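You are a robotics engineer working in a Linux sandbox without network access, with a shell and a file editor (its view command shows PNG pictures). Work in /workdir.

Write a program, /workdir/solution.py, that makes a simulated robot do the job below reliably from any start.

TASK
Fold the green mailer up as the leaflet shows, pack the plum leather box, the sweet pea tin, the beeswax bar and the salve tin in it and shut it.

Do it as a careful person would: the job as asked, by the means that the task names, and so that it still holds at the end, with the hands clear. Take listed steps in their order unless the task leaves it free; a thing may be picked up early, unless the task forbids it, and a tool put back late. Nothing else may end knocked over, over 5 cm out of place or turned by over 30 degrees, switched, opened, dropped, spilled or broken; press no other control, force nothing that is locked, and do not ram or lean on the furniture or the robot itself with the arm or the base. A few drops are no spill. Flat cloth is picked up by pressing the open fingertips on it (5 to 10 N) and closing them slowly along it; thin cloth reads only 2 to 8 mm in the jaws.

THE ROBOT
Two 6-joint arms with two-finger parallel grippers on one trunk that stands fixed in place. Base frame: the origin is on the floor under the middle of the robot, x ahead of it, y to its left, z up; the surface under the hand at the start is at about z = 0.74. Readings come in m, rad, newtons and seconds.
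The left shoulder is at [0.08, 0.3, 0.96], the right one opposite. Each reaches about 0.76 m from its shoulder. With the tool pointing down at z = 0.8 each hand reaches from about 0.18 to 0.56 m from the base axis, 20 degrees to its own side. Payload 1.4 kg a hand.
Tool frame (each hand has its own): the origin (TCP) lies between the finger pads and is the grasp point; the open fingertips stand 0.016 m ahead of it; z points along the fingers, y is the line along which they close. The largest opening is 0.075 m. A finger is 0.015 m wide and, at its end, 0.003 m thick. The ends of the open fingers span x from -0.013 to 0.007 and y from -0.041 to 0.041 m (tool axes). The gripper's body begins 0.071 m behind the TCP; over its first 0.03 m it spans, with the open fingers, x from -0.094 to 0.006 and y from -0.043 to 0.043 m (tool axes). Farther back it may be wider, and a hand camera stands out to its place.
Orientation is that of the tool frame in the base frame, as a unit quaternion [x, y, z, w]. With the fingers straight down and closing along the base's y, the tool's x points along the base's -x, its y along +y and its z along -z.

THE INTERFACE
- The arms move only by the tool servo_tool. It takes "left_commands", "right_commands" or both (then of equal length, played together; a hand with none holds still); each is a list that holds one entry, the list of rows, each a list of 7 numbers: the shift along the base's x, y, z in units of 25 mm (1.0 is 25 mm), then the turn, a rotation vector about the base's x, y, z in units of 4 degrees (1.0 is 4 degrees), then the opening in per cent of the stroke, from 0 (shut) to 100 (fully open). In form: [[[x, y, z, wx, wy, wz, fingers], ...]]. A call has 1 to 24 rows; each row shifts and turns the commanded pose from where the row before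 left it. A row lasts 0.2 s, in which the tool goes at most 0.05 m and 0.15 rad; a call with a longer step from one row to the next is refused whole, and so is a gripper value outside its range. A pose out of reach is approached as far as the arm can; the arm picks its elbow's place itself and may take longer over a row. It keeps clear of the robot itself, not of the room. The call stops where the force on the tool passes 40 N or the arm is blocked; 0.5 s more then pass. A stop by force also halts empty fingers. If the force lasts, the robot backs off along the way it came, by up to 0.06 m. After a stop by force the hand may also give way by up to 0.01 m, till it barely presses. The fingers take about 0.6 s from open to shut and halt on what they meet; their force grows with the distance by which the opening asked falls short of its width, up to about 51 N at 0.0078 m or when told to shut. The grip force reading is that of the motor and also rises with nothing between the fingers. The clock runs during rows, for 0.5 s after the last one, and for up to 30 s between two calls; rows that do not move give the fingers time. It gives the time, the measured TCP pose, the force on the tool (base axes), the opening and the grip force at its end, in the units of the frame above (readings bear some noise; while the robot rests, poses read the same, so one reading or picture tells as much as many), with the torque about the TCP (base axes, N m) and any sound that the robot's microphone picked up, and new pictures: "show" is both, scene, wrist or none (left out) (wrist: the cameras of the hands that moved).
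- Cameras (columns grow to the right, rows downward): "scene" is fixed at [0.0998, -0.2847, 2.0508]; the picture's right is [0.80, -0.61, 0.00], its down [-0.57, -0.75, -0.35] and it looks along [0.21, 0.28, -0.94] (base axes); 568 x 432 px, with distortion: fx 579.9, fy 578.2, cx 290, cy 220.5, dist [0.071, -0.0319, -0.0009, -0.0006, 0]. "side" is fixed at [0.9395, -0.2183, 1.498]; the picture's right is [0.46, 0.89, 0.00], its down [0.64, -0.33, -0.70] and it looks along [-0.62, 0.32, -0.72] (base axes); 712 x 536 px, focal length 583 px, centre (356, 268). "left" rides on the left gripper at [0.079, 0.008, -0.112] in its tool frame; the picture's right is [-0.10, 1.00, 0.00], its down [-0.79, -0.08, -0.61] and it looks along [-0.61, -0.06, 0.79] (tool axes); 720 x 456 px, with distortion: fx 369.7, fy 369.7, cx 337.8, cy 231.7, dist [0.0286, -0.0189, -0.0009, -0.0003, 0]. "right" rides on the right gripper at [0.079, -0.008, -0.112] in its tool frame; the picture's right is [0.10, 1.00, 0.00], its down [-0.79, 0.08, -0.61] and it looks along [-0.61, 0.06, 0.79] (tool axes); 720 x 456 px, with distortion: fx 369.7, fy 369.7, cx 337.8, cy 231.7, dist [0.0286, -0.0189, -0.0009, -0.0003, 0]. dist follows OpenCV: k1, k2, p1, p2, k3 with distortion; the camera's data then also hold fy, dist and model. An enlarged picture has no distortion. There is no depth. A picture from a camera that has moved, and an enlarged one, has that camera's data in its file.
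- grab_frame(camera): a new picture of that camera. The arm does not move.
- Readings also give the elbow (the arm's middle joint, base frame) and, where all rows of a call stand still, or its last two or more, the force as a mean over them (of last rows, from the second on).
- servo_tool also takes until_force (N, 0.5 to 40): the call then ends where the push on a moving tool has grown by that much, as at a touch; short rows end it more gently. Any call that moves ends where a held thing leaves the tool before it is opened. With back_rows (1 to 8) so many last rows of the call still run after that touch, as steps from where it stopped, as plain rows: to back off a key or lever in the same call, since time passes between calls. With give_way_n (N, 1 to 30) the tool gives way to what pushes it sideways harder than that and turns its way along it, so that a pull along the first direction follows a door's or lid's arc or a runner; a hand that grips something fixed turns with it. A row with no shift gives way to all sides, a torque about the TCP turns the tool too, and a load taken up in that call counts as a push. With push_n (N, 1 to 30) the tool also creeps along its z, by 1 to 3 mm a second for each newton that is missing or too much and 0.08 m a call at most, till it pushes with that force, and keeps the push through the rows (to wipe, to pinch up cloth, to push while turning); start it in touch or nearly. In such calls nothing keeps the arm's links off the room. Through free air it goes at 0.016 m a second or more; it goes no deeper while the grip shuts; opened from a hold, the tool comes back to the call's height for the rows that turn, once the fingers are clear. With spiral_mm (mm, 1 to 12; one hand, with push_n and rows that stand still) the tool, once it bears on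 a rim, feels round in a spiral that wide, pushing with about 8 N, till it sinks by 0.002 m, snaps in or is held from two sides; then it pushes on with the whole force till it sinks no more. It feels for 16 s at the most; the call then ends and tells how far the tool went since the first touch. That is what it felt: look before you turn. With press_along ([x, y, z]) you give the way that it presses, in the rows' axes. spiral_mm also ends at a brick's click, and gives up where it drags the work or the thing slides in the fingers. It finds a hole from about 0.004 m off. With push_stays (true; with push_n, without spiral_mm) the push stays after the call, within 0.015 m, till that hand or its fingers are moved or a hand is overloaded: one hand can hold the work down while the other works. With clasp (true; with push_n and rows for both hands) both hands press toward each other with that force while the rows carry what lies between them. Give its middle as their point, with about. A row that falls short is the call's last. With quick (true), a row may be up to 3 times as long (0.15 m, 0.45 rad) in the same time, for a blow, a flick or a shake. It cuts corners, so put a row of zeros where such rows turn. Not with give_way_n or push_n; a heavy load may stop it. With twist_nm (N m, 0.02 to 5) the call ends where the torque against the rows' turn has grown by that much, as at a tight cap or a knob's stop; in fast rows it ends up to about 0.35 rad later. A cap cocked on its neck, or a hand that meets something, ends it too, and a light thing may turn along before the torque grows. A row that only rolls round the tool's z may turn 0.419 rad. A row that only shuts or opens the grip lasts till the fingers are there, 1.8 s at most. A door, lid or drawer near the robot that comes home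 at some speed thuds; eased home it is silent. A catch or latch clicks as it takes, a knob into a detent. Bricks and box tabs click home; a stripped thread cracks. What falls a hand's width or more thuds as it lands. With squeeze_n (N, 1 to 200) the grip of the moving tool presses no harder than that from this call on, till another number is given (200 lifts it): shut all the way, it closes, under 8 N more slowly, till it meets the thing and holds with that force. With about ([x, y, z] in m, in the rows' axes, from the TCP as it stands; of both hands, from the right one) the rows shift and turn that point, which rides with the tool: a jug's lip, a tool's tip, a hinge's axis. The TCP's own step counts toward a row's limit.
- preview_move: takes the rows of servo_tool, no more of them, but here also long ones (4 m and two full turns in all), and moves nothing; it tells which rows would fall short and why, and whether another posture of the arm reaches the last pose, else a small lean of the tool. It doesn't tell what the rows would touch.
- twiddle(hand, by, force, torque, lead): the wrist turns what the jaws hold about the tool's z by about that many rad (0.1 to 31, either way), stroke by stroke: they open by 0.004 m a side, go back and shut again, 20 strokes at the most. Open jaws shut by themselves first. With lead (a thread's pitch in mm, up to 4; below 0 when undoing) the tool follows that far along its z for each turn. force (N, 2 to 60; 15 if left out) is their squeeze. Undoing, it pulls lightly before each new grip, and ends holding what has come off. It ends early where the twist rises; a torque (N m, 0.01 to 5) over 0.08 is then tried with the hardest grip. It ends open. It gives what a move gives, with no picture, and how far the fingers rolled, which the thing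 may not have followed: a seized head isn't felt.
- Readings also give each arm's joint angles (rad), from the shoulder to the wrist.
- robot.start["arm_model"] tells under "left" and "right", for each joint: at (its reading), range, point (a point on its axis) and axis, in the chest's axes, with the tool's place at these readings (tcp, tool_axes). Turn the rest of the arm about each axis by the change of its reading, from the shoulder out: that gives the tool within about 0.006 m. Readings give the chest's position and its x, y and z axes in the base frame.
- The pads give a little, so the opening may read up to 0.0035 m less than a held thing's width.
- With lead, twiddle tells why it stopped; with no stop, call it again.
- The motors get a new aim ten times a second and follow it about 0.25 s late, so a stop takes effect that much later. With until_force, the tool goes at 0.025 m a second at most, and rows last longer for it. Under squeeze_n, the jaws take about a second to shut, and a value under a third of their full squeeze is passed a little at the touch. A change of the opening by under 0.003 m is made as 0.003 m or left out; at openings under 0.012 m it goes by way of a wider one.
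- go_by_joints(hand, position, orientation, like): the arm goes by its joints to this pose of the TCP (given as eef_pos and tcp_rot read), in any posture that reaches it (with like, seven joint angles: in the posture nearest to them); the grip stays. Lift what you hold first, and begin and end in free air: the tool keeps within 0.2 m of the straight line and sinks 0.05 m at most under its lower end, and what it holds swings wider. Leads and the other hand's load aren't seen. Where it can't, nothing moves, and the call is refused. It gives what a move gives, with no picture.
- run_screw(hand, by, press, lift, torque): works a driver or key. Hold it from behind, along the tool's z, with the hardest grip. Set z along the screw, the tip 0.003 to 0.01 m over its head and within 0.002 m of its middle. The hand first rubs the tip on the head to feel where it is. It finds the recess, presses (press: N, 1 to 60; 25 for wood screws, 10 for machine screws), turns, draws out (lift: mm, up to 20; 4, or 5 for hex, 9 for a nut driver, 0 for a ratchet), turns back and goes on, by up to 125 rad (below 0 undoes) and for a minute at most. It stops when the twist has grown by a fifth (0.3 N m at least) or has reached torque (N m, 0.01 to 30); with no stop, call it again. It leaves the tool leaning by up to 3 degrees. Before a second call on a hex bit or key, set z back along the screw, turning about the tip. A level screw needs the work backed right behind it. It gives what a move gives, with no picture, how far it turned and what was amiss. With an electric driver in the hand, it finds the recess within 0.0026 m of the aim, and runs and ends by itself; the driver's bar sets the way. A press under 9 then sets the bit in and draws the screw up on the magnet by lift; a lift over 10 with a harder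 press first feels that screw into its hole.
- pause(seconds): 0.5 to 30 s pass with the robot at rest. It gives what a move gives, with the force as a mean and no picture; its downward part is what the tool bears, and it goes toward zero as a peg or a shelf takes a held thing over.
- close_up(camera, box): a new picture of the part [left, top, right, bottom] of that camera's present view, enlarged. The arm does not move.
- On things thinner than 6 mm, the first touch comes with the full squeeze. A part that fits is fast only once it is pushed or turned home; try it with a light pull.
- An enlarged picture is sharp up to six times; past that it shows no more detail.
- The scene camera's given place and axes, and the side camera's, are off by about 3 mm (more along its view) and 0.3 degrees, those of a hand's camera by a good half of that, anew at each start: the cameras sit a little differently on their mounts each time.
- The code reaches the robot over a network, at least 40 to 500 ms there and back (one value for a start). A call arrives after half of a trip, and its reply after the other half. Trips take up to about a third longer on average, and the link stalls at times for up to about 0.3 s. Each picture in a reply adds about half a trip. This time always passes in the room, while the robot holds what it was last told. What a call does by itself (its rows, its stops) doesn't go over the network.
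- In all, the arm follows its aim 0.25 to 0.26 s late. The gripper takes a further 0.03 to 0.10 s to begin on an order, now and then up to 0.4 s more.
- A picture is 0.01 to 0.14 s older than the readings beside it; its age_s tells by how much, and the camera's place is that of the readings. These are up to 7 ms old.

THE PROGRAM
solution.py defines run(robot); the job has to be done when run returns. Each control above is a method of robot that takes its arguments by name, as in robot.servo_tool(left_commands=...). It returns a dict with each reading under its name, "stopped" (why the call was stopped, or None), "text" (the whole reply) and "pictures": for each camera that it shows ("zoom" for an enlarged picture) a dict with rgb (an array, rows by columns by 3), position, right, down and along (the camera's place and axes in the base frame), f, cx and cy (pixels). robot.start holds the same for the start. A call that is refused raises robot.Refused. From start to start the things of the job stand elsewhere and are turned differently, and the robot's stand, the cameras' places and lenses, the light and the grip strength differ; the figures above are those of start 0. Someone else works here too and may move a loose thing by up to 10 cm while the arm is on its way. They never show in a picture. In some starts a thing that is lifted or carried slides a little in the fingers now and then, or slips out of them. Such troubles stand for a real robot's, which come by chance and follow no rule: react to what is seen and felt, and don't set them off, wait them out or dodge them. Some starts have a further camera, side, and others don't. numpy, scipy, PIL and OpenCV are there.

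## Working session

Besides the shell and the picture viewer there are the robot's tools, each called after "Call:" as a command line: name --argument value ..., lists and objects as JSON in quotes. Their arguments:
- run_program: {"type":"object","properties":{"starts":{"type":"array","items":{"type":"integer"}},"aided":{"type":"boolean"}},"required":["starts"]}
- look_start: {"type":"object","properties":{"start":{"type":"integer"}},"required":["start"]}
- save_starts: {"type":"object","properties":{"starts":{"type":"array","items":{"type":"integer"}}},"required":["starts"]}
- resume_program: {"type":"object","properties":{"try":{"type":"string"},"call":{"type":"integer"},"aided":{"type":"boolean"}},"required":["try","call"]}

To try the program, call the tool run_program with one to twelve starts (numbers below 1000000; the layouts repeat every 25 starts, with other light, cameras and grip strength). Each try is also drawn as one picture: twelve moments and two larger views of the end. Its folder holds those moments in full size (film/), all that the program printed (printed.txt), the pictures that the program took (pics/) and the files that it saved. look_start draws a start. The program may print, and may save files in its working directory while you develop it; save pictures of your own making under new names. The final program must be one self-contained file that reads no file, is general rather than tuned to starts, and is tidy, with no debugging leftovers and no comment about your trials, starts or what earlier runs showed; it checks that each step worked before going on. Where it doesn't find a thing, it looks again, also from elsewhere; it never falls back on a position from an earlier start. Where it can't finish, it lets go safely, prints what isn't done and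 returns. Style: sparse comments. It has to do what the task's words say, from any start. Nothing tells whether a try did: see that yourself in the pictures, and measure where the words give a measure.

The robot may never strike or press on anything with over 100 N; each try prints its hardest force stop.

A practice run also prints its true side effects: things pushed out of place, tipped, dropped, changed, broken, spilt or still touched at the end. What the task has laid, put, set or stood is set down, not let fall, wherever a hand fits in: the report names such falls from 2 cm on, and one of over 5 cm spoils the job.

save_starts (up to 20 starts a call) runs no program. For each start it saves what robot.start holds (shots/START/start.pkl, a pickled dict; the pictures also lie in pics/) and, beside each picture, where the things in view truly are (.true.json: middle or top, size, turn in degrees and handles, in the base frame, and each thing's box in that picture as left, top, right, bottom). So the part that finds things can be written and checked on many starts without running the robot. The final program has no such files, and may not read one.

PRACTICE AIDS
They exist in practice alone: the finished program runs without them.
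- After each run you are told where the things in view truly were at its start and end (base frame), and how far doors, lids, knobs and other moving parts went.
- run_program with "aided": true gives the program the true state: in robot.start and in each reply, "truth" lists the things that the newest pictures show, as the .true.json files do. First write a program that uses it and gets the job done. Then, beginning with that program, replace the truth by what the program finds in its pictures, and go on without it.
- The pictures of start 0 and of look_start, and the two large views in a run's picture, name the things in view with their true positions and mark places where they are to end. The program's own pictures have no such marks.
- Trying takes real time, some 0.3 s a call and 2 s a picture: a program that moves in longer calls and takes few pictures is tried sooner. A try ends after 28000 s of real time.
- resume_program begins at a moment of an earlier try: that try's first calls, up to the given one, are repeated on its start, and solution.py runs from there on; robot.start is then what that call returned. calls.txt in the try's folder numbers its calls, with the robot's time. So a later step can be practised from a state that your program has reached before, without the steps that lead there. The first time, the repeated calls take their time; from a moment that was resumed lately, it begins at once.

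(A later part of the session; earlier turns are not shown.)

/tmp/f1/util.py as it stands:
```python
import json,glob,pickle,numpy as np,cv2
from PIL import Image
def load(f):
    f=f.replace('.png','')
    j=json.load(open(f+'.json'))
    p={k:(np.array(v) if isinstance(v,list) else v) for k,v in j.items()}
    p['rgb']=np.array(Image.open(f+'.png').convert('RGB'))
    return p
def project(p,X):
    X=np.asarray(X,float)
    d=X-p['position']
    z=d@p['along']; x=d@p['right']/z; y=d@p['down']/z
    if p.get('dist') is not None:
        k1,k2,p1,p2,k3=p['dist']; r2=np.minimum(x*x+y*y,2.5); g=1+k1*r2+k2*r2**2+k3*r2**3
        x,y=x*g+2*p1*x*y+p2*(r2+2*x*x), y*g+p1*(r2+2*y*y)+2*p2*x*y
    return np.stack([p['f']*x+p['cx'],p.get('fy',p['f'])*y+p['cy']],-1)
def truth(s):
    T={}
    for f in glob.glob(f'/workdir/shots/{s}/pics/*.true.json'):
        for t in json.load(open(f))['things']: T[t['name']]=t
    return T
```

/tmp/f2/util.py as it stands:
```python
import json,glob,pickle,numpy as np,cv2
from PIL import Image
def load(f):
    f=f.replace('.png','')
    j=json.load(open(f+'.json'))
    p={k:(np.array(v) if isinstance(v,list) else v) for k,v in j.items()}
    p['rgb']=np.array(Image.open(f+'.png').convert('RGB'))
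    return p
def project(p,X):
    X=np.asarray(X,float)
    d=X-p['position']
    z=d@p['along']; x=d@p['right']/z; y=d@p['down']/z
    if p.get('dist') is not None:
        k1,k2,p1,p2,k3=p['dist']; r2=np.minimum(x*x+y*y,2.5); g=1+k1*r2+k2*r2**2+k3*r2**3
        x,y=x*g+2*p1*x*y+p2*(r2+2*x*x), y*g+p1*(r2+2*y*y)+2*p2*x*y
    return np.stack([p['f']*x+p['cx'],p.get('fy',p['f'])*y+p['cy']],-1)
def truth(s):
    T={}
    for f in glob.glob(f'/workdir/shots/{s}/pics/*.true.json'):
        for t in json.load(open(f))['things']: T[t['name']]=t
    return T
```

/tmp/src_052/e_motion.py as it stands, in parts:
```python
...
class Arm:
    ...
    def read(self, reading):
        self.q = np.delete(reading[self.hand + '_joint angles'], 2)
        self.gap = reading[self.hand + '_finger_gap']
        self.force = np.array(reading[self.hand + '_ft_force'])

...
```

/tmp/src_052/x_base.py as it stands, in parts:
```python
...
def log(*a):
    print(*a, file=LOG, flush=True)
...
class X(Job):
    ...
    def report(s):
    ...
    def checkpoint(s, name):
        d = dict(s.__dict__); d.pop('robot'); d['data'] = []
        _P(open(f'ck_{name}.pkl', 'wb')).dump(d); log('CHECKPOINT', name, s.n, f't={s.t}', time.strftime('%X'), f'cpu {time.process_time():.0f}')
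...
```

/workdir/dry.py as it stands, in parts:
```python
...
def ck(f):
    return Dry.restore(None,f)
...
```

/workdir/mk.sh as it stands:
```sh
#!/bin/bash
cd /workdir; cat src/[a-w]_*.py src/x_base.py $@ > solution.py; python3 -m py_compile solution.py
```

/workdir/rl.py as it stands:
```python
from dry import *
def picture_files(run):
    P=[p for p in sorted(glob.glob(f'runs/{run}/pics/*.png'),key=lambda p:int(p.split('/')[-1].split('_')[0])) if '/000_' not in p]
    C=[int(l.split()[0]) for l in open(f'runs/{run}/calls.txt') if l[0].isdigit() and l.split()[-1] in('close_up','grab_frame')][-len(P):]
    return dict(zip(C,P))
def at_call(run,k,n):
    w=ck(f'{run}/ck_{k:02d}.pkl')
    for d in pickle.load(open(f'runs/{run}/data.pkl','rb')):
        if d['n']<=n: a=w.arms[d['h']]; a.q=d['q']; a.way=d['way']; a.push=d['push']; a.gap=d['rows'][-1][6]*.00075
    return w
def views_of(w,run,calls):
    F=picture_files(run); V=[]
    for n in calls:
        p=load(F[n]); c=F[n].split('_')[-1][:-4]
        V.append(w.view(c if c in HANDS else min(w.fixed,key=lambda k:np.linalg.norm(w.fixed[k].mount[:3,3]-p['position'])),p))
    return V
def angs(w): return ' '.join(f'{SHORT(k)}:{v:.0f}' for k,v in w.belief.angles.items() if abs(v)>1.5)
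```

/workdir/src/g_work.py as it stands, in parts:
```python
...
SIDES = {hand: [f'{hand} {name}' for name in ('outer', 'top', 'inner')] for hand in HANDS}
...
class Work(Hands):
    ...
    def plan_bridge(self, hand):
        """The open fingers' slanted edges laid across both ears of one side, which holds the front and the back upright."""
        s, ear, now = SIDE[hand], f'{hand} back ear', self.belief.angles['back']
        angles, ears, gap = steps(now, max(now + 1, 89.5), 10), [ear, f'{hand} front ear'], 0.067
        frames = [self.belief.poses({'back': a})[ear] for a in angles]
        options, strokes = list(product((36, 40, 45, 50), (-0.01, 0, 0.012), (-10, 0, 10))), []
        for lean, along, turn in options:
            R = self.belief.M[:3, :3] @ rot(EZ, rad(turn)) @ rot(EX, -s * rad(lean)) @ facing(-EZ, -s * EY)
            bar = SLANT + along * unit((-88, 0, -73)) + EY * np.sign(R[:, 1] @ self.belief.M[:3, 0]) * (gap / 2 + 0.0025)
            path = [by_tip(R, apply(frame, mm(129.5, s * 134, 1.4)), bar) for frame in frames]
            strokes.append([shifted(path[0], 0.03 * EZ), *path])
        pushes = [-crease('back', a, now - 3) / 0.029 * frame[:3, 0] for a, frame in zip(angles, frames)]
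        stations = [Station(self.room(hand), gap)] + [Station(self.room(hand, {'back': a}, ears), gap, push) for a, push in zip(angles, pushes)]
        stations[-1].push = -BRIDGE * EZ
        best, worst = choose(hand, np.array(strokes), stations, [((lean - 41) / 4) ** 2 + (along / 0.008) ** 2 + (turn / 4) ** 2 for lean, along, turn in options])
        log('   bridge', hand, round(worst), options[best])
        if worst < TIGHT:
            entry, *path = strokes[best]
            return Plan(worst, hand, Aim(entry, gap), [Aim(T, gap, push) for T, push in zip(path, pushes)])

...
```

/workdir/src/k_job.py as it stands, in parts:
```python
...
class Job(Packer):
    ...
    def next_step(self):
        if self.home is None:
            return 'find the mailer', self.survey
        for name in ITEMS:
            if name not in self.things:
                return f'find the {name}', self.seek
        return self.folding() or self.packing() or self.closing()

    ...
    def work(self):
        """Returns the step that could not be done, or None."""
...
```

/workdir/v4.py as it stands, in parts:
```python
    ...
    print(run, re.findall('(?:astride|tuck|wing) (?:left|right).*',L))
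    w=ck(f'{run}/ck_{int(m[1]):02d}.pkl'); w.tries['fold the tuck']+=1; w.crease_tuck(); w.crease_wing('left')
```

```bash
cd /workdir; export OMP_NUM_THREADS=1; cat > exp.py <<'E'
@guard
def run(robot):
    x=X(robot); log('RESULT', x.work()); x.checkpoint('end'); x.report()
E
cat > v7.py <<'E'
from rl import *
import re
files=sorted(glob.glob('runs/05[12]*/log.txt'))[int(sys.argv[1])::2]
for f in files:
    run=f.split('/')[1]; L=open(f).read()
    for m in re.finditer(r'STEP (\d+) lift the (left|right) side ([12]) .* (ears|side)',L):
        w=ck(f'{run}/ck_{int(m[1]):02d}.pkl'); h=m[2]; a=w.belief.angles
        print(run,m[1],h,m[3],m[4],'fe %.0f be %.0f f %.0f b %.0f'%(a[h+' front ear'],a[h+' back ear'],a['front'],a['back']),'flap',[round(a[k]) for k in SIDES[h]],end=' ')
        for _ in range(3):
            what,step=w.next_step()
            if 'ear' not in what: print('->',what); break
            w.tries[what]+=1; t=w.t
            push=w.push; w.push=lambda p:(print('[%s cost %.0f]'%(what[9:],p.cost),end=' '),push(p))
            try: step()
            except Exception as e: print('FAIL',what,repr(e),end=' ')
            del w.push
        else: print()
E
(python3 v7.py 1 > dry_a.txt 2>&1 &); python3 v7.py 0; sleep 8; cat dry_a.txt
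```

```text
051_start302 13 right 1 ears fe 83 be 89 f 89 b 88 flap [-1, 1, 0] -> lift the right side
051_start302 15 left 1 side fe 89 be 79 f 90 b 88 flap [-1, 1, 1] [left back ear cost 0] -> lift the left side
051_start306 13 right 1 ears fe 87 be 87 f 88 b 88 flap [0, 1, 0] -> lift the right side
051_start306 15 left 1 side fe 90 be 77 f 89 b 87 flap [0, 2, 2] [left back ear cost 0] -> lift the left side
051_start309 13 left 1 ears fe 87 be 90 f 85 b 90 flap [0, 1, 0] -> square the walls
051_start309 18 right 1 side fe 86 be 76 f 86 b 88 flap [0, 1, 1] [right back ear cost 1] -> lift the right side
051_start314 14 left 1 ears fe 88 be 88 f 87 b 89 flap [0, 2, 1] -> lift the left side
051_start314 16 right 1 side fe 89 be 78 f 87 b 89 flap [-1, 2, 0] -> lift the right side
051_start318 12 right 1 ears fe 87 be 88 f 89 b 87 flap [0, 1, 1] -> lift the right side
051_start318 13 right 2 ears fe 88 be 88 f 89 b 87 flap [0, 2, 0] -> lift the right side
051_start318 15 left 1 side fe 89 be 78 f 91 b 87 flap [0, 0, 0] [left back ear cost 0] -> lift the left side
051_start321 12 left 1 ears fe 88 be 87 f 88 b 88 flap [0, 1, 1] -> lift the left side
051_start321 14 right 1 side fe 86 be 75 f 89 b 88 flap [0, 1, 1] [right back ear cost 0] -> lift the right side
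051_start321 15 right 2 side fe 86 be 73 f 89 b 88 flap [1, 10, 9] [right back ear cost 0] -> lift the right side
052_start300 13 right 1 ears fe 86 be 89 f 85 b 91 flap [0, 1, 0] -> square the walls
052_start300 14 right 2 ears fe 86 be 89 f 86 b 91 flap [0, 11, 0] -> square the walls
052_start300 16 left 1 side fe 88 be 72 f 88 b 90 flap [0, 2, 1] [left back ear cost 1] -> lift the left side
052_start300 17 left 2 side fe 88 be 73 f 88 b 87 flap [1, 12, 8] [left back ear cost 1] -> lift the left side
052_start308 13 left 1 ears fe 87 be 107 f 85 b 92 flap [0, 1, 0] -> square the walls
052_start308 14 left 2 ears fe 87 be 105 f 85 b 92 flap [2, 1, 1] -> square the walls
052_start308 17 right 1 side fe 95 be 79 f 86 b 90 flap [0, 1, 1] [right back ear cost 0] -> lift the right side
052_start308 18 right 2 side fe 89 be 80 f 86 b 89 flap [-1, 12, 0] [right back ear cost 1] -> lift the right side
052_start311 15 right 1 ears fe 86 be 86 f 87 b 89 flap [0, 7, -7] -> lift the right side
052_start311 16 right 2 ears fe 86 be 87 f 87 b 89 flap [0, 12, 0] -> lift the right side
052_start311 18 left 1 side fe 89 be 77 f 88 b 87 flap [0, 0, 2] [left back ear cost 0] -> lift the left side
052_start313 13 left 1 ears fe 79 be 89 f 87 b 90 flap [-1, 1, 1] [left front ear cost 0] -> lift the left side
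052_start313 15 right 1 side fe 91 be 79 f 88 b 90 flap [-1, 0, 0] [right back ear cost 1] -> lift the right side
052_start313 16 right 2 side fe 91 be 79 f 87 b 90 flap [-1, 9, 0] [right back ear cost 0] -> lift the right side
052_start321 14 left 1 ears fe 86 be 85 f 89 b 87 flap [0, 1, 1] -> lift the left side
052_start321 17 right 1 side fe 83 be 83 f 89 b 88 flap [0, 1, 1] -> lift the right side
052_start323 17 right 1 ears fe 83 be 87 f 87 b 90 flap [0, 1, 0] -> lift the right side
052_start323 18 right 2 ears fe 83 be 88 f 86 b 91 flap [-2, 12, 0] [right front ear cost 0] -> square the walls
052_start323 21 left 1 side fe 85 be 86 f 87 b 91 flap [0, 2, 1] -> lift the left side
051_start303 15 right 1 ears fe 87 be 87 f 87 b 88 flap [0, 2, 1] -> lift the right side
051_start303 17 left 1 side fe 89 be 82 f 88 b 88 flap [-1, 3, 1] -> lift the left side
051_start307 14 left 1 ears fe 87 be 89 f 89 b 89 flap [0, 1, 0] -> lift the left side
051_start307 15 left 2 ears fe 87 be 88 f 89 b 89 flap [0, 2, -1] -> lift the left side
051_start307 17 right 1 side fe 90 be 82 f 90 b 89 flap [1, 1, 0] -> lift the right side
051_start316 14 left 1 ears fe 91 be 87 f 90 b 90 flap [0, 1, 2] -> lift the left side
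051_start316 16 right 1 side fe 86 be 77 f 91 b 90 flap [0, 1, 1] [right back ear cost 1] -> lift the right side
051_start319 12 left 1 ears fe 90 be 94 f 89 b 89 flap [0, 1, 1] -> lift the left side
051_start319 14 right 1 side fe 92 be 78 f 89 b 88 flap [0, 1, 1] [right back ear cost 0] -> lift the right side
051_start324 12 right 1 ears fe 77 be 90 f 87 b 88 flap [0, 1, 0] [right front ear cost 0] -> lift the right side
052_start305 15 right 1 ears fe 91 be 106 f 85 b 92 flap [-1, 0, 0] -> square the walls
052_start305 16 right 2 ears fe 92 be 87 f 85 b 92 flap [2, 9, 0] -> square the walls
052_start309 13 left 1 ears fe 79 be 87 f 86 b 88 flap [0, 1, 0] [left front ear cost 0] -> lift the left side
052_start309 15 right 1 side fe 86 be 76 f 88 b 89 flap [0, 1, 1] [right back ear cost 1] -> lift the right side
052_start317 12 right 1 ears fe 91 be 89 f 87 b 89 flap [0, 1, 1] -> lift the right side
052_start317 13 right 2 ears fe 81 be 90 f 88 b 89 flap [1, 13, 0] [right front ear cost 0] -> lift the right side
052_start317 15 left 1 side fe 91 be 79 f 88 b 89 flap [0, 2, 1] [left back ear cost 1] -> lift the left side
052_start322 12 left 1 ears fe 87 be 87 f 87 b 89 flap [-1, 1, 1] -> lift the left side
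052_start322 14 right 1 side fe 83 be 77 f 88 b 89 flap [-1, 3, 2] [right back ear cost 0] -> lift the right side
052_start324 12 right 1 ears fe 70 be 89 f 87 b 89 flap [0, 1, 1] [right front ear cost 0] -> lift the right side
052_start324 13 right 2 ears fe 71 be 90 f 87 b 89 flap [0, 22, 0] [right front ear cost 0] -> lift the right side
```

```bash
cd /workdir; export OMP_NUM_THREADS=1; (python3 dry.py "[1,10]" 0 0.001 > dry_a.txt 2>&1 &); python3 dry.py "[15,20]" 0 0.001; sleep 5; cat dry_a.txt; rm -rf /tmp/src_053; cp -r src /tmp/src_053; ./mk.sh exp.py
```

```text
15 None t=567 cpu=33 ['move the salve tin aside', 'lift the right side']
20 None t=555 cpu=44 ['lift the right side']
1 None t=569 cpu=46 ['move the salve tin aside', 'lift the right side']
```

Call:
run_program --starts '[401,404,410,415,420,417,407,412,400,424,405,408]' --aided true

```text
start 401: the program ran to its end; ended at 887 s after 488 calls; force stops 0; side effects: none; picture: runs/053_start401/film.png
truly, at the start (base frame, m): green mailer middle [0.306, 0.019, 0.741], turned -115.0 degrees; plum leather box middle [0.306, -0.288, 0.749], turned 147.0 degrees; green mailer inside top [0.309, 0.017, 0.743], turned -115.0 degrees; sweet pea tin middle [0.523, 0.296, 0.748], turned 126.0 degrees; beeswax bar middle [0.272, 0.287, 0.748], turned 133.0 degrees; salve tin middle [0.419, -0.253, 0.749], turned -115.0 degrees; green mailer right back ear middle [0.34, -0.145, 0.741], turned to 0.0 degrees (shut 90.0, open 0.0); green mailer right outer wall middle [0.246, -0.111, 0.741], turned to 0.0 degrees (shut 90.0, open 0.0); green mailer right wall top middle [0.231, -0.145, 0.741], turned to 0.0 degrees (shut 90.0, open 0.0); green mailer right inner wall middle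 [0.216, -0.178, 0.741], turned to 0.0 degrees (shut 90.0, open 0.0); green mailer back wall middle [0.397, -0.023, 0.741], turned to -0.0 degrees (shut 90.0, open 0.0); green mailer right lid wing middle [0.437, -0.176, 0.741], turned to 0.0 degrees (shut 90.0, open 0.0); green mailer right front ear middle [0.159, -0.063, 0.741], turned to -0.0 degrees (shut 90.0, open 0.0); green mailer left outer wall middle [0.365, 0.148, 0.741], turned to 0.0 degrees (shut 90.0, open 0.0); green mailer left front ear middle [0.271, 0.183, 0.741], turned to -0.0 degrees (shut 90.0, open 0.0); green mailer left wall top middle [0.38, 0.182, 0.741], turned to 0.0 degrees (shut 90.0, open 0.0)
truly, at the end (base frame, m): green mailer middle [0.406, 0.005, 0.741], turned -92.0 degrees; plum leather box middle [0.404, -0.059, 0.752], turned -174.0 degrees; green mailer inside top [0.41, 0.005, 0.743], turned -92.0 degrees; sweet pea tin middle [0.378, 0.015, 0.751], turned 89.0 degrees; beeswax bar middle [0.411, 0.077, 0.751], turned 179.0 degrees; salve tin middle [0.429, 0.007, 0.752], turned -70.0 degrees; green mailer left wall top middle [0.409, 0.11, 0.81], turned to 89.2 degrees (shut 90.0, open 0.0); green mailer right wall top middle [0.402, -0.101, 0.81], turned to 88.6 degrees (shut 90.0, open 0.0); green mailer left front ear middle [0.372, 0.111, 0.775], turned to 89.6 degrees (shut 90.0, open 0.0); green mailer right front ear middle [0.366, -0.099, 0.775], turned to 89.6 degrees (shut 90.0, open 0.0); green mailer left outer wall middle [0.409, 0.113, 0.776], turned to 89.6 degrees (shut 90.0, open 0.0); green mailer left inner wall middle [0.409, 0.106, 0.776], turned to 90.2 degrees (shut 90.0, open 0.0); green mailer right outer wall middle [0.402, -0.104, 0.776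], turned to 89.6 degrees (shut 90.0, open 0.0); green mailer left lid wing middle [0.408, 0.101, 0.782], turned to 91.8 degrees (shut 90.0, open 0.0); green mailer right inner wall middle [0.403, -0.097, 0.776], turned to 90.8 degrees (shut 90.0, open 0.0); green mailer right lid wing middle [0.403, -0.091, 0.782], turned to 93.0 degrees (shut 90.0, open 0.0)
truly, parts that move: green mailer right back ear turns from 90 (shut) to 0 (open) degrees: 0 at the start, -15.7 to 164.1 on the way, 89.6 at the end; green mailer right outer wall turns from 90 (shut) to 0 (open) degrees: 0 at the start, 0 to 90.4 on the way, 89.6 at the end; green mailer right wall top turns from 90 (shut) to 0 (open) degrees: 0 at the start, 0 to 96.4 on the way, 88.6 at the end; green mailer right inner wall turns from 90 (shut) to 0 (open) degrees: 0 at the start, -0.1 to 104.8 on the way, 90.8 at the end; green mailer back wall turns from 90 (shut) to 0 (open) degrees: -0 at the start, -0 to 145.1 on the way, 91.1 at the end; green mailer right lid wing turns from 90 (shut) to 0 (open) degrees: 0 at the start, 0 to 169.6 on the way, 93 at the end; green mailer right front ear turns from 90 (shut) to 0 (open) degrees: -0 at the start, -0 to 165.7 on the way, 89.6 at the end; green mailer left outer wall turns from 90 (shut) to 0 (open) degrees: 0 at the start, -6.6 to 90.2 on the way, 89.6 at the end

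start 404: the program ran to its end; ended at 745 s after 473 calls; force stops 0; side effects: none; picture: runs/053_start404/film.png
truly, at the start (base frame, m): green mailer middle [0.302, -0.008, 0.741], turned -94.0 degrees; plum leather box middle [0.213, -0.353, 0.749], turned -156.0 degrees; green mailer inside top [0.306, -0.008, 0.743], turned -94.0 degrees; sweet pea tin middle [0.552, 0.236, 0.748], turned -67.0 degrees; beeswax bar middle [0.294, 0.314, 0.748], turned -131.0 degrees; salve tin middle [0.347, -0.422, 0.749], turned -24.0 degrees; green mailer right wall top middle [0.289, -0.187, 0.741], turned to 0.0 degrees (shut 90.0, open 0.0); green mailer right inner wall middle [0.287, -0.224, 0.741], turned to 0.0 degrees (shut 90.0, open 0.0); green mailer right outer wall middle [0.292, -0.15, 0.741], turned to 0.0 degrees (shut 90.0, open 0.0); green mailer right back ear middle [0.391, -0.15, 0.741], turned to 0.0 degrees (shut 90.0, open 0.0); green mailer left outer wall middle [0.312, 0.134, 0.741], turned to 0.0 degrees (shut 90.0, open 0.0); green mailer left front ear middle [0.212, 0.133, 0.741], turned to -0.0 degrees (shut 90.0, open 0.0); green mailer front wall middle [0.202, -0.001, 0.741], turned to 0.0 degrees (shut 90.0, open 0.0); green mailer right front ear middle [0.193, -0.136, 0.741], turned to -0.0 degrees (shut 90.0, open 0.0); green mailer right lid wing middle [0.493, -0.144, 0.741], turned to 0.0 degrees (shut 90.0, open 0.0); green mailer left wall top middle [0.314, 0.171, 0.741], turned to 0.0 degrees (shut 90.0, open 0.0)
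truly, at the end (base frame, m): green mailer middle [0.393, 0.141, 0.741], turned -95.0 degrees; plum leather box middle [0.213, -0.353, 0.749], turned -156.0 degrees; green mailer inside top [0.397, 0.141, 0.743], turned -95.0 degrees; sweet pea tin middle [0.365, 0.152, 0.751], turned -95.0 degrees; beeswax bar middle [0.403, 0.212, 0.751], turned 175.0 degrees; salve tin middle [0.42, 0.144, 0.752], turned 62.0 degrees; green mailer left wall top middle [0.401, 0.246, 0.81], turned to 88.5 degrees (shut 90.0, open 0.0); green mailer left front ear middle [0.364, 0.249, 0.775], turned to 89.6 degrees (shut 90.0, open 0.0); green mailer left lid wing middle [0.469, 0.258, 0.876], turned to 1.2 degrees (shut 90.0, open 0.0); green mailer left outer wall middle [0.401, 0.249, 0.776], turned to 89.6 degrees (shut 90.0, open 0.0); green mailer left inner wall middle [0.401, 0.242, 0.776], turned to 90.9 degrees (shut 90.0, open 0.0); green mailer left back ear middle [0.438, 0.243, 0.775], turned to 89.6 degrees (shut 90.0, open 0.0); green mailer front wall middle [0.326, 0.147, 0.775], turned to 89.4 degrees (shut 90.0, open 0.0); green mailer tuck flap middle [0.461, 0.136, 0.97], turned to -0.0 degrees (shut 90.0, open 0.0); green mailer lid middle [0.46, 0.136, 0.874], turned to 0.3 degrees (shut 90.0, open 0.0); green mailer back wall middle [0.459, 0.136, 0.776], turned to 89.4 degrees (shut 90.0, open 0.0)
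truly, parts that move: green mailer right wall top turns from 90 (shut) to 0 (open) degrees: 0 at the start, 0 to 98.8 on the way, 87.1 at the end; green mailer right inner wall turns from 90 (shut) to 0 (open) degrees: 0 at the start, -0.2 to 106.3 on the way, 92.3 at the end; green mailer right outer wall turns from 90 (shut) to 0 (open) degrees: 0 at the start, -3.4 to 89.9 on the way, 89.6 at the end; green mailer right back ear turns from 90 (shut) to 0 (open) degrees: 0 at the start, -13.7 to 160.3 on the way, 89.6 at the end; green mailer left outer wall turns from 90 (shut) to 0 (open) degrees: 0 at the start, 0 to 90.4 on the way, 89.6 at the end; green mailer left front ear turns from 90 (shut) to 0 (open) degrees: -0 at the start, -0 to 168.1 on the way, 89.6 at the end; green mailer front wall turns from 90 (shut) to 0 (open) degrees: 0 at the start, 0 to 89.4 on the way, 89.4 at the end; green mailer right front ear turns from 90 (shut) to 0 (open) degrees: -0 at the start, -0 to 165.1 on the way, 89.6 at the end
Could not pack item 4 of 4 at this try: the plum leather box is not where it was
Could not pack item 4 of 4 at this try: the plum leather box has moved

start 410: the program ran to its end; ended at 1025 s after 498 calls; force stops 0; side effects: none; picture: runs/053_start410/film.png
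truly, at the start (base frame, m): green mailer middle [0.371, -0.09, 0.741], turned -104.0 degrees; plum leather box middle [0.44, -0.481, 0.749], turned -40.0 degrees; green mailer inside top [0.375, -0.09, 0.743], turned -104.0 degrees; sweet pea tin middle [0.535, 0.183, 0.748], turned -166.0 degrees; beeswax bar middle [0.29, 0.164, 0.748], turned 141.0 degrees; salve tin middle [0.643, -0.333, 0.749], turned 92.0 degrees; green mailer right wall top middle [0.328, -0.264, 0.741], turned to 0.0 degrees (shut 90.0, open 0.0); green mailer right inner wall middle [0.32, -0.3, 0.741], turned to 0.0 degrees (shut 90.0, open 0.0); green mailer left front ear middle [0.306, 0.065, 0.741], turned to -0.0 degrees (shut 90.0, open 0.0); green mailer right outer wall middle [0.337, -0.228, 0.741], turned to 0.0 degrees (shut 90.0, open 0.0); green mailer right front ear middle [0.243, -0.197, 0.741], turned to -0.0 degrees (shut 90.0, open 0.0); green mailer front wall middle [0.273, -0.066, 0.741], turned to 0.0 degrees (shut 90.0, open 0.0); green mailer right back ear middle [0.435, -0.244, 0.741], turned to 0.0 degrees (shut 90.0, open 0.0); green mailer left outer wall middle [0.405, 0.049, 0.741], turned to 0.0 degrees (shut 90.0, open 0.0); green mailer left wall top middle [0.413, 0.085, 0.741], turned to 0.0 degrees (shut 90.0, open 0.0); green mailer left inner wall middle [0.422, 0.121, 0.741], turned to 0.0 degrees (shut 90.0, open 0.0)
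truly, at the end (base frame, m): green mailer middle [0.403, -0.006, 0.741], turned -89.0 degrees; plum leather box middle [0.397, -0.07, 0.752], turned 1.0 degrees; green mailer inside top [0.407, -0.006, 0.743], turned -89.0 degrees; sweet pea tin middle [0.372, 0.001, 0.751], turned -89.0 degrees; beeswax bar middle [0.396, 0.062, 0.751], turned -179.0 degrees; salve tin middle [0.433, 0.001, 0.752], turned 124.0 degrees; green mailer right wall top middle [0.405, -0.111, 0.81], turned to 90.0 degrees (shut 90.0, open 0.0); green mailer left wall top middle [0.402, 0.099, 0.81], turned to 88.8 degrees (shut 90.0, open 0.0); green mailer right front ear middle [0.368, -0.111, 0.775], turned to 89.6 degrees (shut 90.0, open 0.0); green mailer left front ear middle [0.365, 0.099, 0.775], turned to 89.6 degrees (shut 90.0, open 0.0); green mailer right outer wall middle [0.405, -0.114, 0.776], turned to 89.6 degrees (shut 90.0, open 0.0); green mailer right inner wall middle [0.405, -0.107, 0.776], turned to 89.4 degrees (shut 90.0, open 0.0); green mailer right lid wing middle [0.405, -0.101, 0.782], turned to 94.3 degrees (shut 90.0, open 0.0); green mailer left outer wall middle [0.402, 0.103, 0.776], turned to 89.6 degrees (shut 90.0, open 0.0); green mailer left inner wall middle [0.402, 0.096, 0.776], turned to 90.6 degrees (shut 90.0, open 0.0); green mailer left lid wing middle [0.402, 0.089, 0.782], turned to 94.5 degrees (shut 90.0, open 0.0)
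truly, parts that move: green mailer right wall top turns from 90 (shut) to 0 (open) degrees: 0 at the start, 0 to 96 on the way, 90 at the end; green mailer right inner wall turns from 90 (shut) to 0 (open) degrees: 0 at the start, -0.2 to 105.7 on the way, 89.4 at the end; green mailer left front ear turns from 90 (shut) to 0 (open) degrees: -0 at the start, -0 to 169.1 on the way, 89.6 at the end; green mailer right outer wall turns from 90 (shut) to 0 (open) degrees: 0 at the start, -2.1 to 90.3 on the way, 89.6 at the end; green mailer right front ear turns from 90 (shut) to 0 (open) degrees: -0 at the start, -0 to 167.3 on the way, 89.6 at the end; green mailer front wall turns from 90 (shut) to 0 (open) degrees: 0 at the start, 0 to 89.5 on the way, 89.2 at the end; green mailer right back ear turns from 90 (shut) to 0 (open) degrees: 0 at the start, -11.2 to 160 on the way, 89.6 at the end; green mailer left outer wall turns from 90 (shut) to 0 (open) degrees: 0 at the start, 0 to 90.4 on the way, 89.6 at the end
Could not pack item 2 of 4 at this try: the beeswax bar has moved
Could not pack item 2 of 4 at this try: the beeswax bar has moved

start 415: the program ran to its end; ended at 932 s after 496 calls; force stops 0; side effects: none; picture: runs/053_start415/film.png
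truly, at the start (base frame, m): green mailer middle [0.312, 0.016, 0.741], turned -66.0 degrees; plum leather box middle [0.332, -0.308, 0.749], turned -46.0 degrees; green mailer inside top [0.316, 0.018, 0.743], turned -66.0 degrees; sweet pea tin middle [0.444, 0.334, 0.748], turned -162.0 degrees; beeswax bar middle [0.338, 0.315, 0.748], turned 115.0 degrees; salve tin middle [0.437, -0.263, 0.749], turned -106.0 degrees; green mailer left outer wall middle [0.255, 0.147, 0.741], turned to 0.0 degrees (shut 90.0, open 0.0); green mailer left back ear middle [0.349, 0.18, 0.741], turned to 0.0 degrees (shut 90.0, open 0.0); green mailer left wall top middle [0.24, 0.181, 0.741], turned to 0.0 degrees (shut 90.0, open 0.0); green mailer left inner wall middle [0.225, 0.215, 0.741], turned to 0.0 degrees (shut 90.0, open 0.0); green mailer back wall middle [0.404, 0.057, 0.741], turned to -0.0 degrees (shut 90.0, open 0.0); green mailer right front ear middle [0.276, -0.147, 0.741], turned to -0.0 degrees (shut 90.0, open 0.0); green mailer left front ear middle [0.167, 0.1, 0.741], turned to -0.0 degrees (shut 90.0, open 0.0); green mailer front wall middle [0.22, -0.024, 0.741], turned to 0.0 degrees (shut 90.0, open 0.0); green mailer left lid wing middle [0.446, 0.209, 0.741], turned to 0.0 degrees (shut 90.0, open 0.0); green mailer right outer wall middle [0.369, -0.114, 0.741], turned to 0.0 degrees (shut 90.0, open 0.0)
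truly, at the end (base frame, m): green mailer middle [0.396, -0.009, 0.741], turned -92.0 degrees; green mailer inside top [0.4, -0.009, 0.743], turned -92.0 degrees; sweet pea tin middle [0.375, 0.002, 0.751], turned 89.0 degrees; beeswax bar middle [0.398, 0.065, 0.751], turned 178.0 degrees; salve tin middle [0.424, -0.003, 0.752], turned -35.0 degrees; green mailer right wall top middle [0.393, -0.114, 0.81], turned to 89.6 degrees (shut 90.0, open 0.0); green mailer right front ear middle [0.357, -0.113, 0.775], turned to 89.6 degrees (shut 90.0, open 0.0); green mailer left wall top middle [0.399, 0.096, 0.81], turned to 89.9 degrees (shut 90.0, open 0.0); green mailer right outer wall middle [0.393, -0.117, 0.776], turned to 89.6 degrees (shut 90.0, open 0.0); green mailer left front ear middle [0.362, 0.097, 0.775], turned to 89.6 degrees (shut 90.0, open 0.0); green mailer right inner wall middle [0.393, -0.11, 0.776], turned to 89.8 degrees (shut 90.0, open 0.0); green mailer right lid wing middle [0.394, -0.105, 0.782], turned to 91.0 degrees (shut 90.0, open 0.0); green mailer left outer wall middle [0.399, 0.1, 0.776], turned to 89.6 degrees (shut 90.0, open 0.0); green mailer left inner wall middle [0.399, 0.093, 0.776], turned to 89.5 degrees (shut 90.0, open 0.0); green mailer left lid wing middle [0.399, 0.089, 0.782], turned to 89.1 degrees (shut 90.0, open 0.0); green mailer right back ear middle [0.429, -0.115, 0.774], turned to 89.6 degrees (shut 90.0, open 0.0)
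truly, parts that move: green mailer left outer wall turns from 90 (shut) to 0 (open) degrees: 0 at the start, -0.2 to 90.4 on the way, 89.6 at the end; green mailer left back ear turns from 90 (shut) to 0 (open) degrees: 0 at the start, -12.5 to 165.5 on the way, 89.6 at the end; green mailer left wall top turns from 90 (shut) to 0 (open) degrees: 0 at the start, 0 to 96.2 on the way, 89.9 at the end; green mailer left inner wall turns from 90 (shut) to 0 (open) degrees: 0 at the start, 0 to 106.3 on the way, 89.5 at the end; green mailer back wall turns from 90 (shut) to 0 (open) degrees: -0 at the start, -0 to 143.9 on the way, 90.8 at the end; green mailer right front ear turns from 90 (shut) to 0 (open) degrees: -0 at the start, -0.1 to 166.8 on the way, 89.6 at the end; green mailer left front ear turns from 90 (shut) to 0 (open) degrees: -0 at the start, -0 to 164.6 on the way, 89.6 at the end; green mailer front wall turns from 90 (shut) to 0 (open) degrees: 0 at the start, 0 to 89.5 on the way, 89.2 at the end
Could not pack item 3 of 4 at this try: the salve tin has moved

start 420: the program ran to its end; ended at 794 s after 468 calls; force stops 0; side effects: none; picture: runs/053_start420/film.png
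truly, at the start (base frame, m): green mailer middle [0.453, 0.027, 0.741], turned -63.0 degrees; plum leather box middle [0.472, -0.316, 0.749], turned 73.0 degrees; green mailer inside top [0.457, 0.029, 0.743], turned -63.0 degrees; sweet pea tin middle [0.46, 0.293, 0.748], turned 156.0 degrees; beeswax bar middle [0.312, 0.328, 0.748], turned -78.0 degrees; salve tin middle [0.633, -0.238, 0.749], turned 56.0 degrees; green mailer left front ear middle [0.304, 0.103, 0.741], turned to -0.0 degrees (shut 90.0, open 0.0); green mailer front wall middle [0.364, -0.018, 0.741], turned to 0.0 degrees (shut 90.0, open 0.0); green mailer right front ear middle [0.426, -0.138, 0.741], turned to -0.0 degrees (shut 90.0, open 0.0); green mailer left outer wall middle [0.389, 0.155, 0.741], turned to 0.0 degrees (shut 90.0, open 0.0); green mailer left wall top middle [0.372, 0.188, 0.741], turned to 0.0 degrees (shut 90.0, open 0.0); green mailer left inner wall middle [0.355, 0.221, 0.741], turned to 0.0 degrees (shut 90.0, open 0.0); green mailer right outer wall middle [0.518, -0.1, 0.741], turned to 0.0 degrees (shut 90.0, open 0.0); green mailer left back ear middle [0.48, 0.193, 0.741], turned to 0.0 degrees (shut 90.0, open 0.0); green mailer right wall top middle [0.535, -0.133, 0.741], turned to 0.0 degrees (shut 90.0, open 0.0); green mailer right inner wall middle [0.551, -0.166, 0.741], turned to 0.0 degrees (shut 90.0, open 0.0)
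truly, at the end (base frame, m): green mailer middle [0.403, -0.003, 0.741], turned -93.0 degrees; plum leather box middle [0.396, -0.066, 0.752], turned 179.0 degrees; green mailer inside top [0.407, -0.003, 0.743], turned -93.0 degrees; sweet pea tin middle [0.375, 0.009, 0.751], turned 87.0 degrees; beeswax bar middle [0.405, 0.07, 0.751], turned -4.0 degrees; salve tin middle [0.433, 0.0, 0.752], turned 69.0 degrees; green mailer right wall top middle [0.397, -0.108, 0.81], turned to 89.1 degrees (shut 90.0, open 0.0); green mailer left wall top middle [0.408, 0.102, 0.81], turned to 90.2 degrees (shut 90.0, open 0.0); green mailer left front ear middle [0.372, 0.104, 0.775], turned to 89.6 degrees (shut 90.0, open 0.0); green mailer right outer wall middle [0.397, -0.111, 0.776], turned to 89.6 degrees (shut 90.0, open 0.0); green mailer left outer wall middle [0.409, 0.105, 0.776], turned to 89.6 degrees (shut 90.0, open 0.0); green mailer right inner wall middle [0.398, -0.104, 0.776], turned to 90.3 degrees (shut 90.0, open 0.0); green mailer right lid wing middle [0.398, -0.1, 0.782], turned to 89.5 degrees (shut 90.0, open 0.0); green mailer left inner wall middle [0.408, 0.098, 0.776], turned to 89.2 degrees (shut 90.0, open 0.0); green mailer left lid wing middle [0.408, 0.094, 0.782], turned to 90.3 degrees (shut 90.0, open 0.0); green mailer right back ear middle [0.433, -0.11, 0.774], turned to 89.6 degrees (shut 90.0, open 0.0)
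truly, parts that move: green mailer left front ear turns from 90 (shut) to 0 (open) degrees: -0 at the start, -0 to 165.1 on the way, 89.6 at the end; green mailer front wall turns from 90 (shut) to 0 (open) degrees: 0 at the start, 0 to 89.5 on the way, 89.2 at the end; green mailer right front ear turns from 90 (shut) to 0 (open) degrees: -0 at the start, -0 to 167 on the way, 89.6 at the end; green mailer left outer wall turns from 90 (shut) to 0 (open) degrees: 0 at the start, 0 to 90.4 on the way, 89.6 at the end; green mailer left wall top turns from 90 (shut) to 0 (open) degrees: 0 at the start, 0 to 96 on the way, 90.2 at the end; green mailer left inner wall turns from 90 (shut) to 0 (open) degrees: 0 at the start, 0 to 106.1 on the way, 89.2 at the end; green mailer right outer wall turns from 90 (shut) to 0 (open) degrees: 0 at the start, -3.9 to 90 on the way, 89.6 at the end; green mailer left back ear turns from 90 (shut) to 0 (open) degrees: 0 at the start, -10.4 to 164.2 on the way, 89.6 at the end

start 417: the program ran to its end; ended at 980 s after 454 calls; force stops 0; side effects: none; picture: runs/053_start417/film.png
truly, at the start (base frame, m): green mailer middle [0.42, 0.08, 0.741], turned -64.0 degrees; plum leather box middle [0.465, -0.302, 0.749], turned -110.0 degrees; green mailer inside top [0.424, 0.081, 0.743], turned -64.0 degrees; sweet pea tin middle [0.675, 0.404, 0.748], turned -44.0 degrees; beeswax bar middle [0.471, 0.453, 0.748], turned 63.0 degrees; salve tin middle [0.699, -0.109, 0.749], turned 145.0 degrees; green mailer left outer wall middle [0.358, 0.208, 0.741], turned to 0.0 degrees (shut 90.0, open 0.0); green mailer left wall top middle [0.342, 0.241, 0.741], turned to 0.0 degrees (shut 90.0,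 open 0.0); green mailer left inner wall middle [0.326, 0.274, 0.741], turned to 0.0 degrees (shut 90.0, open 0.0); green mailer left front ear middle [0.272, 0.158, 0.741], turned to -0.0 degrees (shut 90.0, open 0.0); green mailer left back ear middle [0.45, 0.244, 0.741], turned to 0.0 degrees (shut 90.0, open 0.0); green mailer front wall middle [0.33, 0.036, 0.741], turned to 0.0 degrees (shut 90.0, open 0.0); green mailer back wall middle [0.511, 0.123, 0.741], turned to -0.0 degrees (shut 90.0, open 0.0); green mailer left lid wing middle [0.547, 0.277, 0.741], turned to 0.0 degrees (shut 90.0, open 0.0); leaflet middle [0.471, -0.6, 0.873], turned 90.0 degrees; green mailer lid middle [0.6, 0.167, 0.741], turned to -0.0 degrees (shut 90.0, open 0.0)
truly, at the end (base frame, m): green mailer middle [0.406, 0.007, 0.741], turned -89.0 degrees; green mailer inside top [0.41, 0.007, 0.743], turned -89.0 degrees; sweet pea tin middle [0.385, 0.015, 0.751], turned -86.0 degrees; beeswax bar middle [0.404, 0.077, 0.751], turned 0.0 degrees; salve tin middle [0.447, 0.012, 0.752], turned 129.0 degrees; green mailer left wall top middle [0.404, 0.112, 0.81], turned to 89.6 degrees (shut 90.0, open 0.0); green mailer left front ear middle [0.368, 0.111, 0.775], turned to 89.6 degrees (shut 90.0, open 0.0); green mailer right wall top middle [0.408, -0.098, 0.81], turned to 90.4 degrees (shut 90.0, open 0.0); green mailer left outer wall middle [0.404, 0.115, 0.776], turned to 89.6 degrees (shut 90.0, open 0.0); green mailer right front ear middle [0.371, -0.099, 0.775], turned to 89.6 degrees (shut 90.0, open 0.0); green mailer left inner wall middle [0.405, 0.108, 0.776], turned to 89.8 degrees (shut 90.0, open 0.0); green mailer left lid wing middle [0.405, 0.103,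 0.782], turned to 92.1 degrees (shut 90.0, open 0.0); green mailer right outer wall middle [0.408, -0.102, 0.776], turned to 89.6 degrees (shut 90.0, open 0.0); green mailer right inner wall middle [0.408, -0.095, 0.776], turned to 89.0 degrees (shut 90.0, open 0.0); green mailer right lid wing middle [0.408, -0.09, 0.782], turned to 91.4 degrees (shut 90.0, open 0.0); green mailer left back ear middle [0.44, 0.113, 0.774], turned to 89.6 degrees (shut 90.0, open 0.0)
truly, parts that move: green mailer left outer wall turns from 90 (shut) to 0 (open) degrees: 0 at the start, -3.5 to 90.3 on the way, 89.6 at the end; green mailer left wall top turns from 90 (shut) to 0 (open) degrees: 0 at the start, 0 to 96.2 on the way, 89.6 at the end; green mailer left inner wall turns from 90 (shut) to 0 (open) degrees: 0 at the start, 0 to 106.4 on the way, 89.8 at the end; green mailer left front ear turns from 90 (shut) to 0 (open) degrees: -0 at the start, -0 to 164.6 on the way, 89.6 at the end; green mailer left back ear turns from 90 (shut) to 0 (open) degrees: 0 at the start, -13.4 to 160.2 on the way, 89.6 at the end; green mailer front wall turns from 90 (shut) to 0 (open) degrees: 0 at the start, 0 to 89.5 on the way, 89.2 at the end; green mailer back wall turns from 90 (shut) to 0 (open) degrees: -0 at the start, -0 to 144.4 on the way, 91.1 at the end; green mailer left lid wing turns from 90 (shut) to 0 (open) degrees: 0 at the start, -1.2 to 162.7 on the way, 92.1 at the end

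start 407: the program ran to its end; ended at 912 s after 504 calls; force stops 0; side effects: none; picture: runs/053_start407/film.png
truly, at the start (base frame, m): green mailer middle [0.341, -0.006, 0.741], turned -101.0 degrees; plum leather box middle [0.475, -0.307, 0.749], turned -4.0 degrees; green mailer inside top [0.345, -0.007, 0.743], turned -101.0 degrees; sweet pea tin middle [0.507, 0.215, 0.748], turned 89.0 degrees; beeswax bar middle [0.261, 0.277, 0.748], turned -127.0 degrees; salve tin middle [0.59, -0.316, 0.749], turned -139.0 degrees; green mailer right outer wall middle [0.313, -0.146, 0.741], turned to 0.0 degrees (shut 90.0, open 0.0); green mailer right wall top middle [0.306, -0.183, 0.741], turned to 0.0 degrees (shut 90.0, open 0.0); green mailer right inner wall middle [0.299, -0.219, 0.741], turned to 0.0 degrees (shut 90.0, open 0.0); green mailer right front ear middle [0.217, -0.12, 0.741], turned to -0.0 degrees (shut 90.0, open 0.0); green mailer right back ear middle [0.412, -0.158, 0.741], turned to 0.0 degrees (shut 90.0, open 0.0); green mailer front wall middle [0.242, 0.013, 0.741], turned to 0.0 degrees (shut 90.0, open 0.0); green mailer back wall middle [0.44, -0.026, 0.741], turned to -0.0 degrees (shut 90.0, open 0.0); green mailer left front ear middle [0.27, 0.145, 0.741], turned to -0.0 degrees (shut 90.0, open 0.0); green mailer left outer wall middle [0.368, 0.133, 0.741], turned to 0.0 degrees (shut 90.0, open 0.0); green mailer right lid wing middle [0.514, -0.166, 0.741], turned to 0.0 degrees (shut 90.0, open 0.0)
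truly, at the end (base frame, m): green mailer middle [0.4, 0.003, 0.741], turned -89.0 degrees; plum leather box middle [0.402, -0.062, 0.752], turned 0.0 degrees; green mailer inside top [0.404, 0.003, 0.743], turned -89.0 degrees; sweet pea tin middle [0.371, 0.014, 0.751], turned 89.0 degrees; beeswax bar middle [0.398, 0.075, 0.751], turned -179.0 degrees; salve tin middle [0.429, 0.009, 0.752], turned -94.0 degrees; green mailer left wall top middle [0.399, 0.108, 0.81], turned to 89.5 degrees (shut 90.0, open 0.0); green mailer left front ear middle [0.362, 0.108, 0.775], turned to 89.6 degrees (shut 90.0, open 0.0); green mailer right wall top middle [0.401, -0.102, 0.81], turned to 90.3 degrees (shut 90.0, open 0.0); green mailer left outer wall middle [0.399, 0.111, 0.776], turned to 89.6 degrees (shut 90.0, open 0.0); green mailer right front ear middle [0.364, -0.103, 0.775], turned to 89.6 degrees (shut 90.0, open 0.0); green mailer left inner wall middle [0.399, 0.104, 0.776], turned to 89.9 degrees (shut 90.0, open 0.0); green mailer left lid wing middle [0.399, 0.099, 0.782], turned to 91.4 degrees (shut 90.0, open 0.0); green mailer right outer wall middle [0.401, -0.106, 0.776], turned to 89.6 degrees (shut 90.0, open 0.0); green mailer right inner wall middle [0.401, -0.099, 0.776], turned to 89.1 degrees (shut 90.0, open 0.0); green mailer right lid wing middle [0.401, -0.094, 0.782], turned to 91.4 degrees (shut 90.0, open 0.0)
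truly, parts that move: green mailer right outer wall turns from 90 (shut) to 0 (open) degrees: 0 at the start, -6.5 to 90.4 on the way, 89.6 at the end; green mailer right wall top turns from 90 (shut) to 0 (open) degrees: 0 at the start, 0 to 97.6 on the way, 90.3 at the end; green mailer right inner wall turns from 90 (shut) to 0 (open) degrees: 0 at the start, -0.3 to 107.3 on the way, 89.1 at the end; green mailer right front ear turns from 90 (shut) to 0 (open) degrees: -0 at the start, -0 to 164 on the way, 89.6 at the end; green mailer right back ear turns from 90 (shut) to 0 (open) degrees: 0 at the start, -13.2 to 167.6 on the way, 89.6 at the end; green mailer front wall turns from 90 (shut) to 0 (open) degrees: 0 at the start, 0 to 89.5 on the way, 89.3 at the end; green mailer back wall turns from 90 (shut) to 0 (open) degrees: -0 at the start, -0 to 144.1 on the way, 91.1 at the end; green mailer left front ear turns from 90 (shut) to 0 (open) degrees: -0 at the start, -0 to 165.1 on the way, 89.6 at the end
Could not pack item 1 of 4 at this try: the plum leather box has moved

start 412: the program ran to its end; ended at 929 s after 491 calls; force stops 0; side effects: none; picture: runs/053_start412/film.png
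truly, at the start (base frame, m): green mailer middle [0.347, -0.072, 0.741], turned -74.0 degrees; plum leather box middle [0.36, -0.452, 0.749], turned -127.0 degrees; green mailer inside top [0.351, -0.071, 0.743], turned -74.0 degrees; sweet pea tin middle [0.424, 0.213, 0.748], turned 4.0 degrees; beeswax bar middle [0.284, 0.252, 0.748], turned -172.0 degrees; salve tin middle [0.527, -0.305, 0.749], turned 82.0 degrees; green mailer left outer wall middle [0.307, 0.065, 0.741], turned to 0.0 degrees (shut 90.0, open 0.0); green mailer left wall top middle [0.297, 0.101, 0.741], turned to 0.0 degrees (shut 90.0, open 0.0); green mailer left front ear middle [0.214, 0.03, 0.741], turned to -0.0 degrees (shut 90.0, open 0.0); green mailer left inner wall middle [0.286, 0.136, 0.741], turned to 0.0 degrees (shut 90.0, open 0.0); green mailer right outer wall middle [0.387, -0.208, 0.741], turned to 0.0 degrees (shut 90.0, open 0.0); green mailer right wall top middle [0.397, -0.244, 0.741], turned to 0.0 degrees (shut 90.0, open 0.0); green mailer right front ear middle [0.29, -0.229, 0.741], turned to -0.0 degrees (shut 90.0, open 0.0); green mailer right inner wall middle [0.408, -0.28, 0.741], turned to 0.0 degrees (shut 90.0, open 0.0); green mailer left back ear middle [0.404, 0.086, 0.741], turned to 0.0 degrees (shut 90.0, open 0.0); green mailer right back ear middle [0.48, -0.173, 0.741], turned to 0.0 degrees (shut 90.0, open 0.0)
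truly, at the end (base frame, m): green mailer middle [0.399, -0.011, 0.741], turned -89.0 degrees; plum leather box middle [0.395, -0.074, 0.752], turned -1.0 degrees; green mailer inside top [0.403, -0.011, 0.743], turned -89.0 degrees; sweet pea tin middle [0.368, -0.003, 0.751], turned 91.0 degrees; beeswax bar middle [0.394, 0.058, 0.751], turned -179.0 degrees; salve tin middle [0.424, -0.003, 0.752], turned 128.0 degrees; green mailer right wall top middle [0.402, -0.116, 0.81], turned to 88.4 degrees (shut 90.0, open 0.0); green mailer right front ear middle [0.365, -0.117, 0.775], turned to 89.6 degrees (shut 90.0, open 0.0); green mailer left wall top middle [0.397, 0.094, 0.81], turned to 90.1 degrees (shut 90.0, open 0.0); green mailer right outer wall middle [0.402, -0.119, 0.776], turned to 89.6 degrees (shut 90.0, open 0.0); green mailer left front ear middle [0.36, 0.093, 0.775], turned to 89.6 degrees (shut 90.0, open 0.0); green mailer right inner wall middle [0.402, -0.112, 0.776], turned to 91.0 degrees (shut 90.0, open 0.0); green mailer right lid wing middle [0.402, -0.107, 0.782], turned to 92.1 degrees (shut 90.0, open 0.0); green mailer left outer wall middle [0.397, 0.098, 0.776], turned to 89.6 degrees (shut 90.0, open 0.0); green mailer left inner wall middle [0.397, 0.09, 0.776], turned to 89.3 degrees (shut 90.0, open 0.0); green mailer left lid wing middle [0.397, 0.084, 0.782], turned to 93.9 degrees (shut 90.0, open 0.0)
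truly, parts that move: green mailer left outer wall turns from 90 (shut) to 0 (open) degrees: 0 at the start, -0.2 to 90.4 on the way, 89.6 at the end; green mailer left wall top turns from 90 (shut) to 0 (open) degrees: 0 at the start, 0 to 96.4 on the way, 90.1 at the end; green mailer left front ear turns from 90 (shut) to 0 (open) degrees: -0 at the start, -0 to 168.5 on the way, 89.6 at the end; green mailer left inner wall turns from 90 (shut) to 0 (open) degrees: 0 at the start, 0 to 104.6 on the way, 89.3 at the end; green mailer right outer wall turns from 90 (shut) to 0 (open) degrees: 0 at the start, -0.8 to 90.3 on the way, 89.6 at the end; green mailer right wall top turns from 90 (shut) to 0 (open) degrees: 0 at the start, 0 to 95.9 on the way, 88.4 at the end; green mailer right front ear turns from 90 (shut) to 0 (open) degrees: -0 at the start, -0 to 164.2 on the way, 89.6 at the end; green mailer right inner wall turns from 90 (shut) to 0 (open) degrees: 0 at the start, 0 to 105.5 on the way, 91 at the end

start 400: the program ran to its end; ended at 766 s after 464 calls; force stops 0; side effects: none; picture: runs/053_start400/film.png
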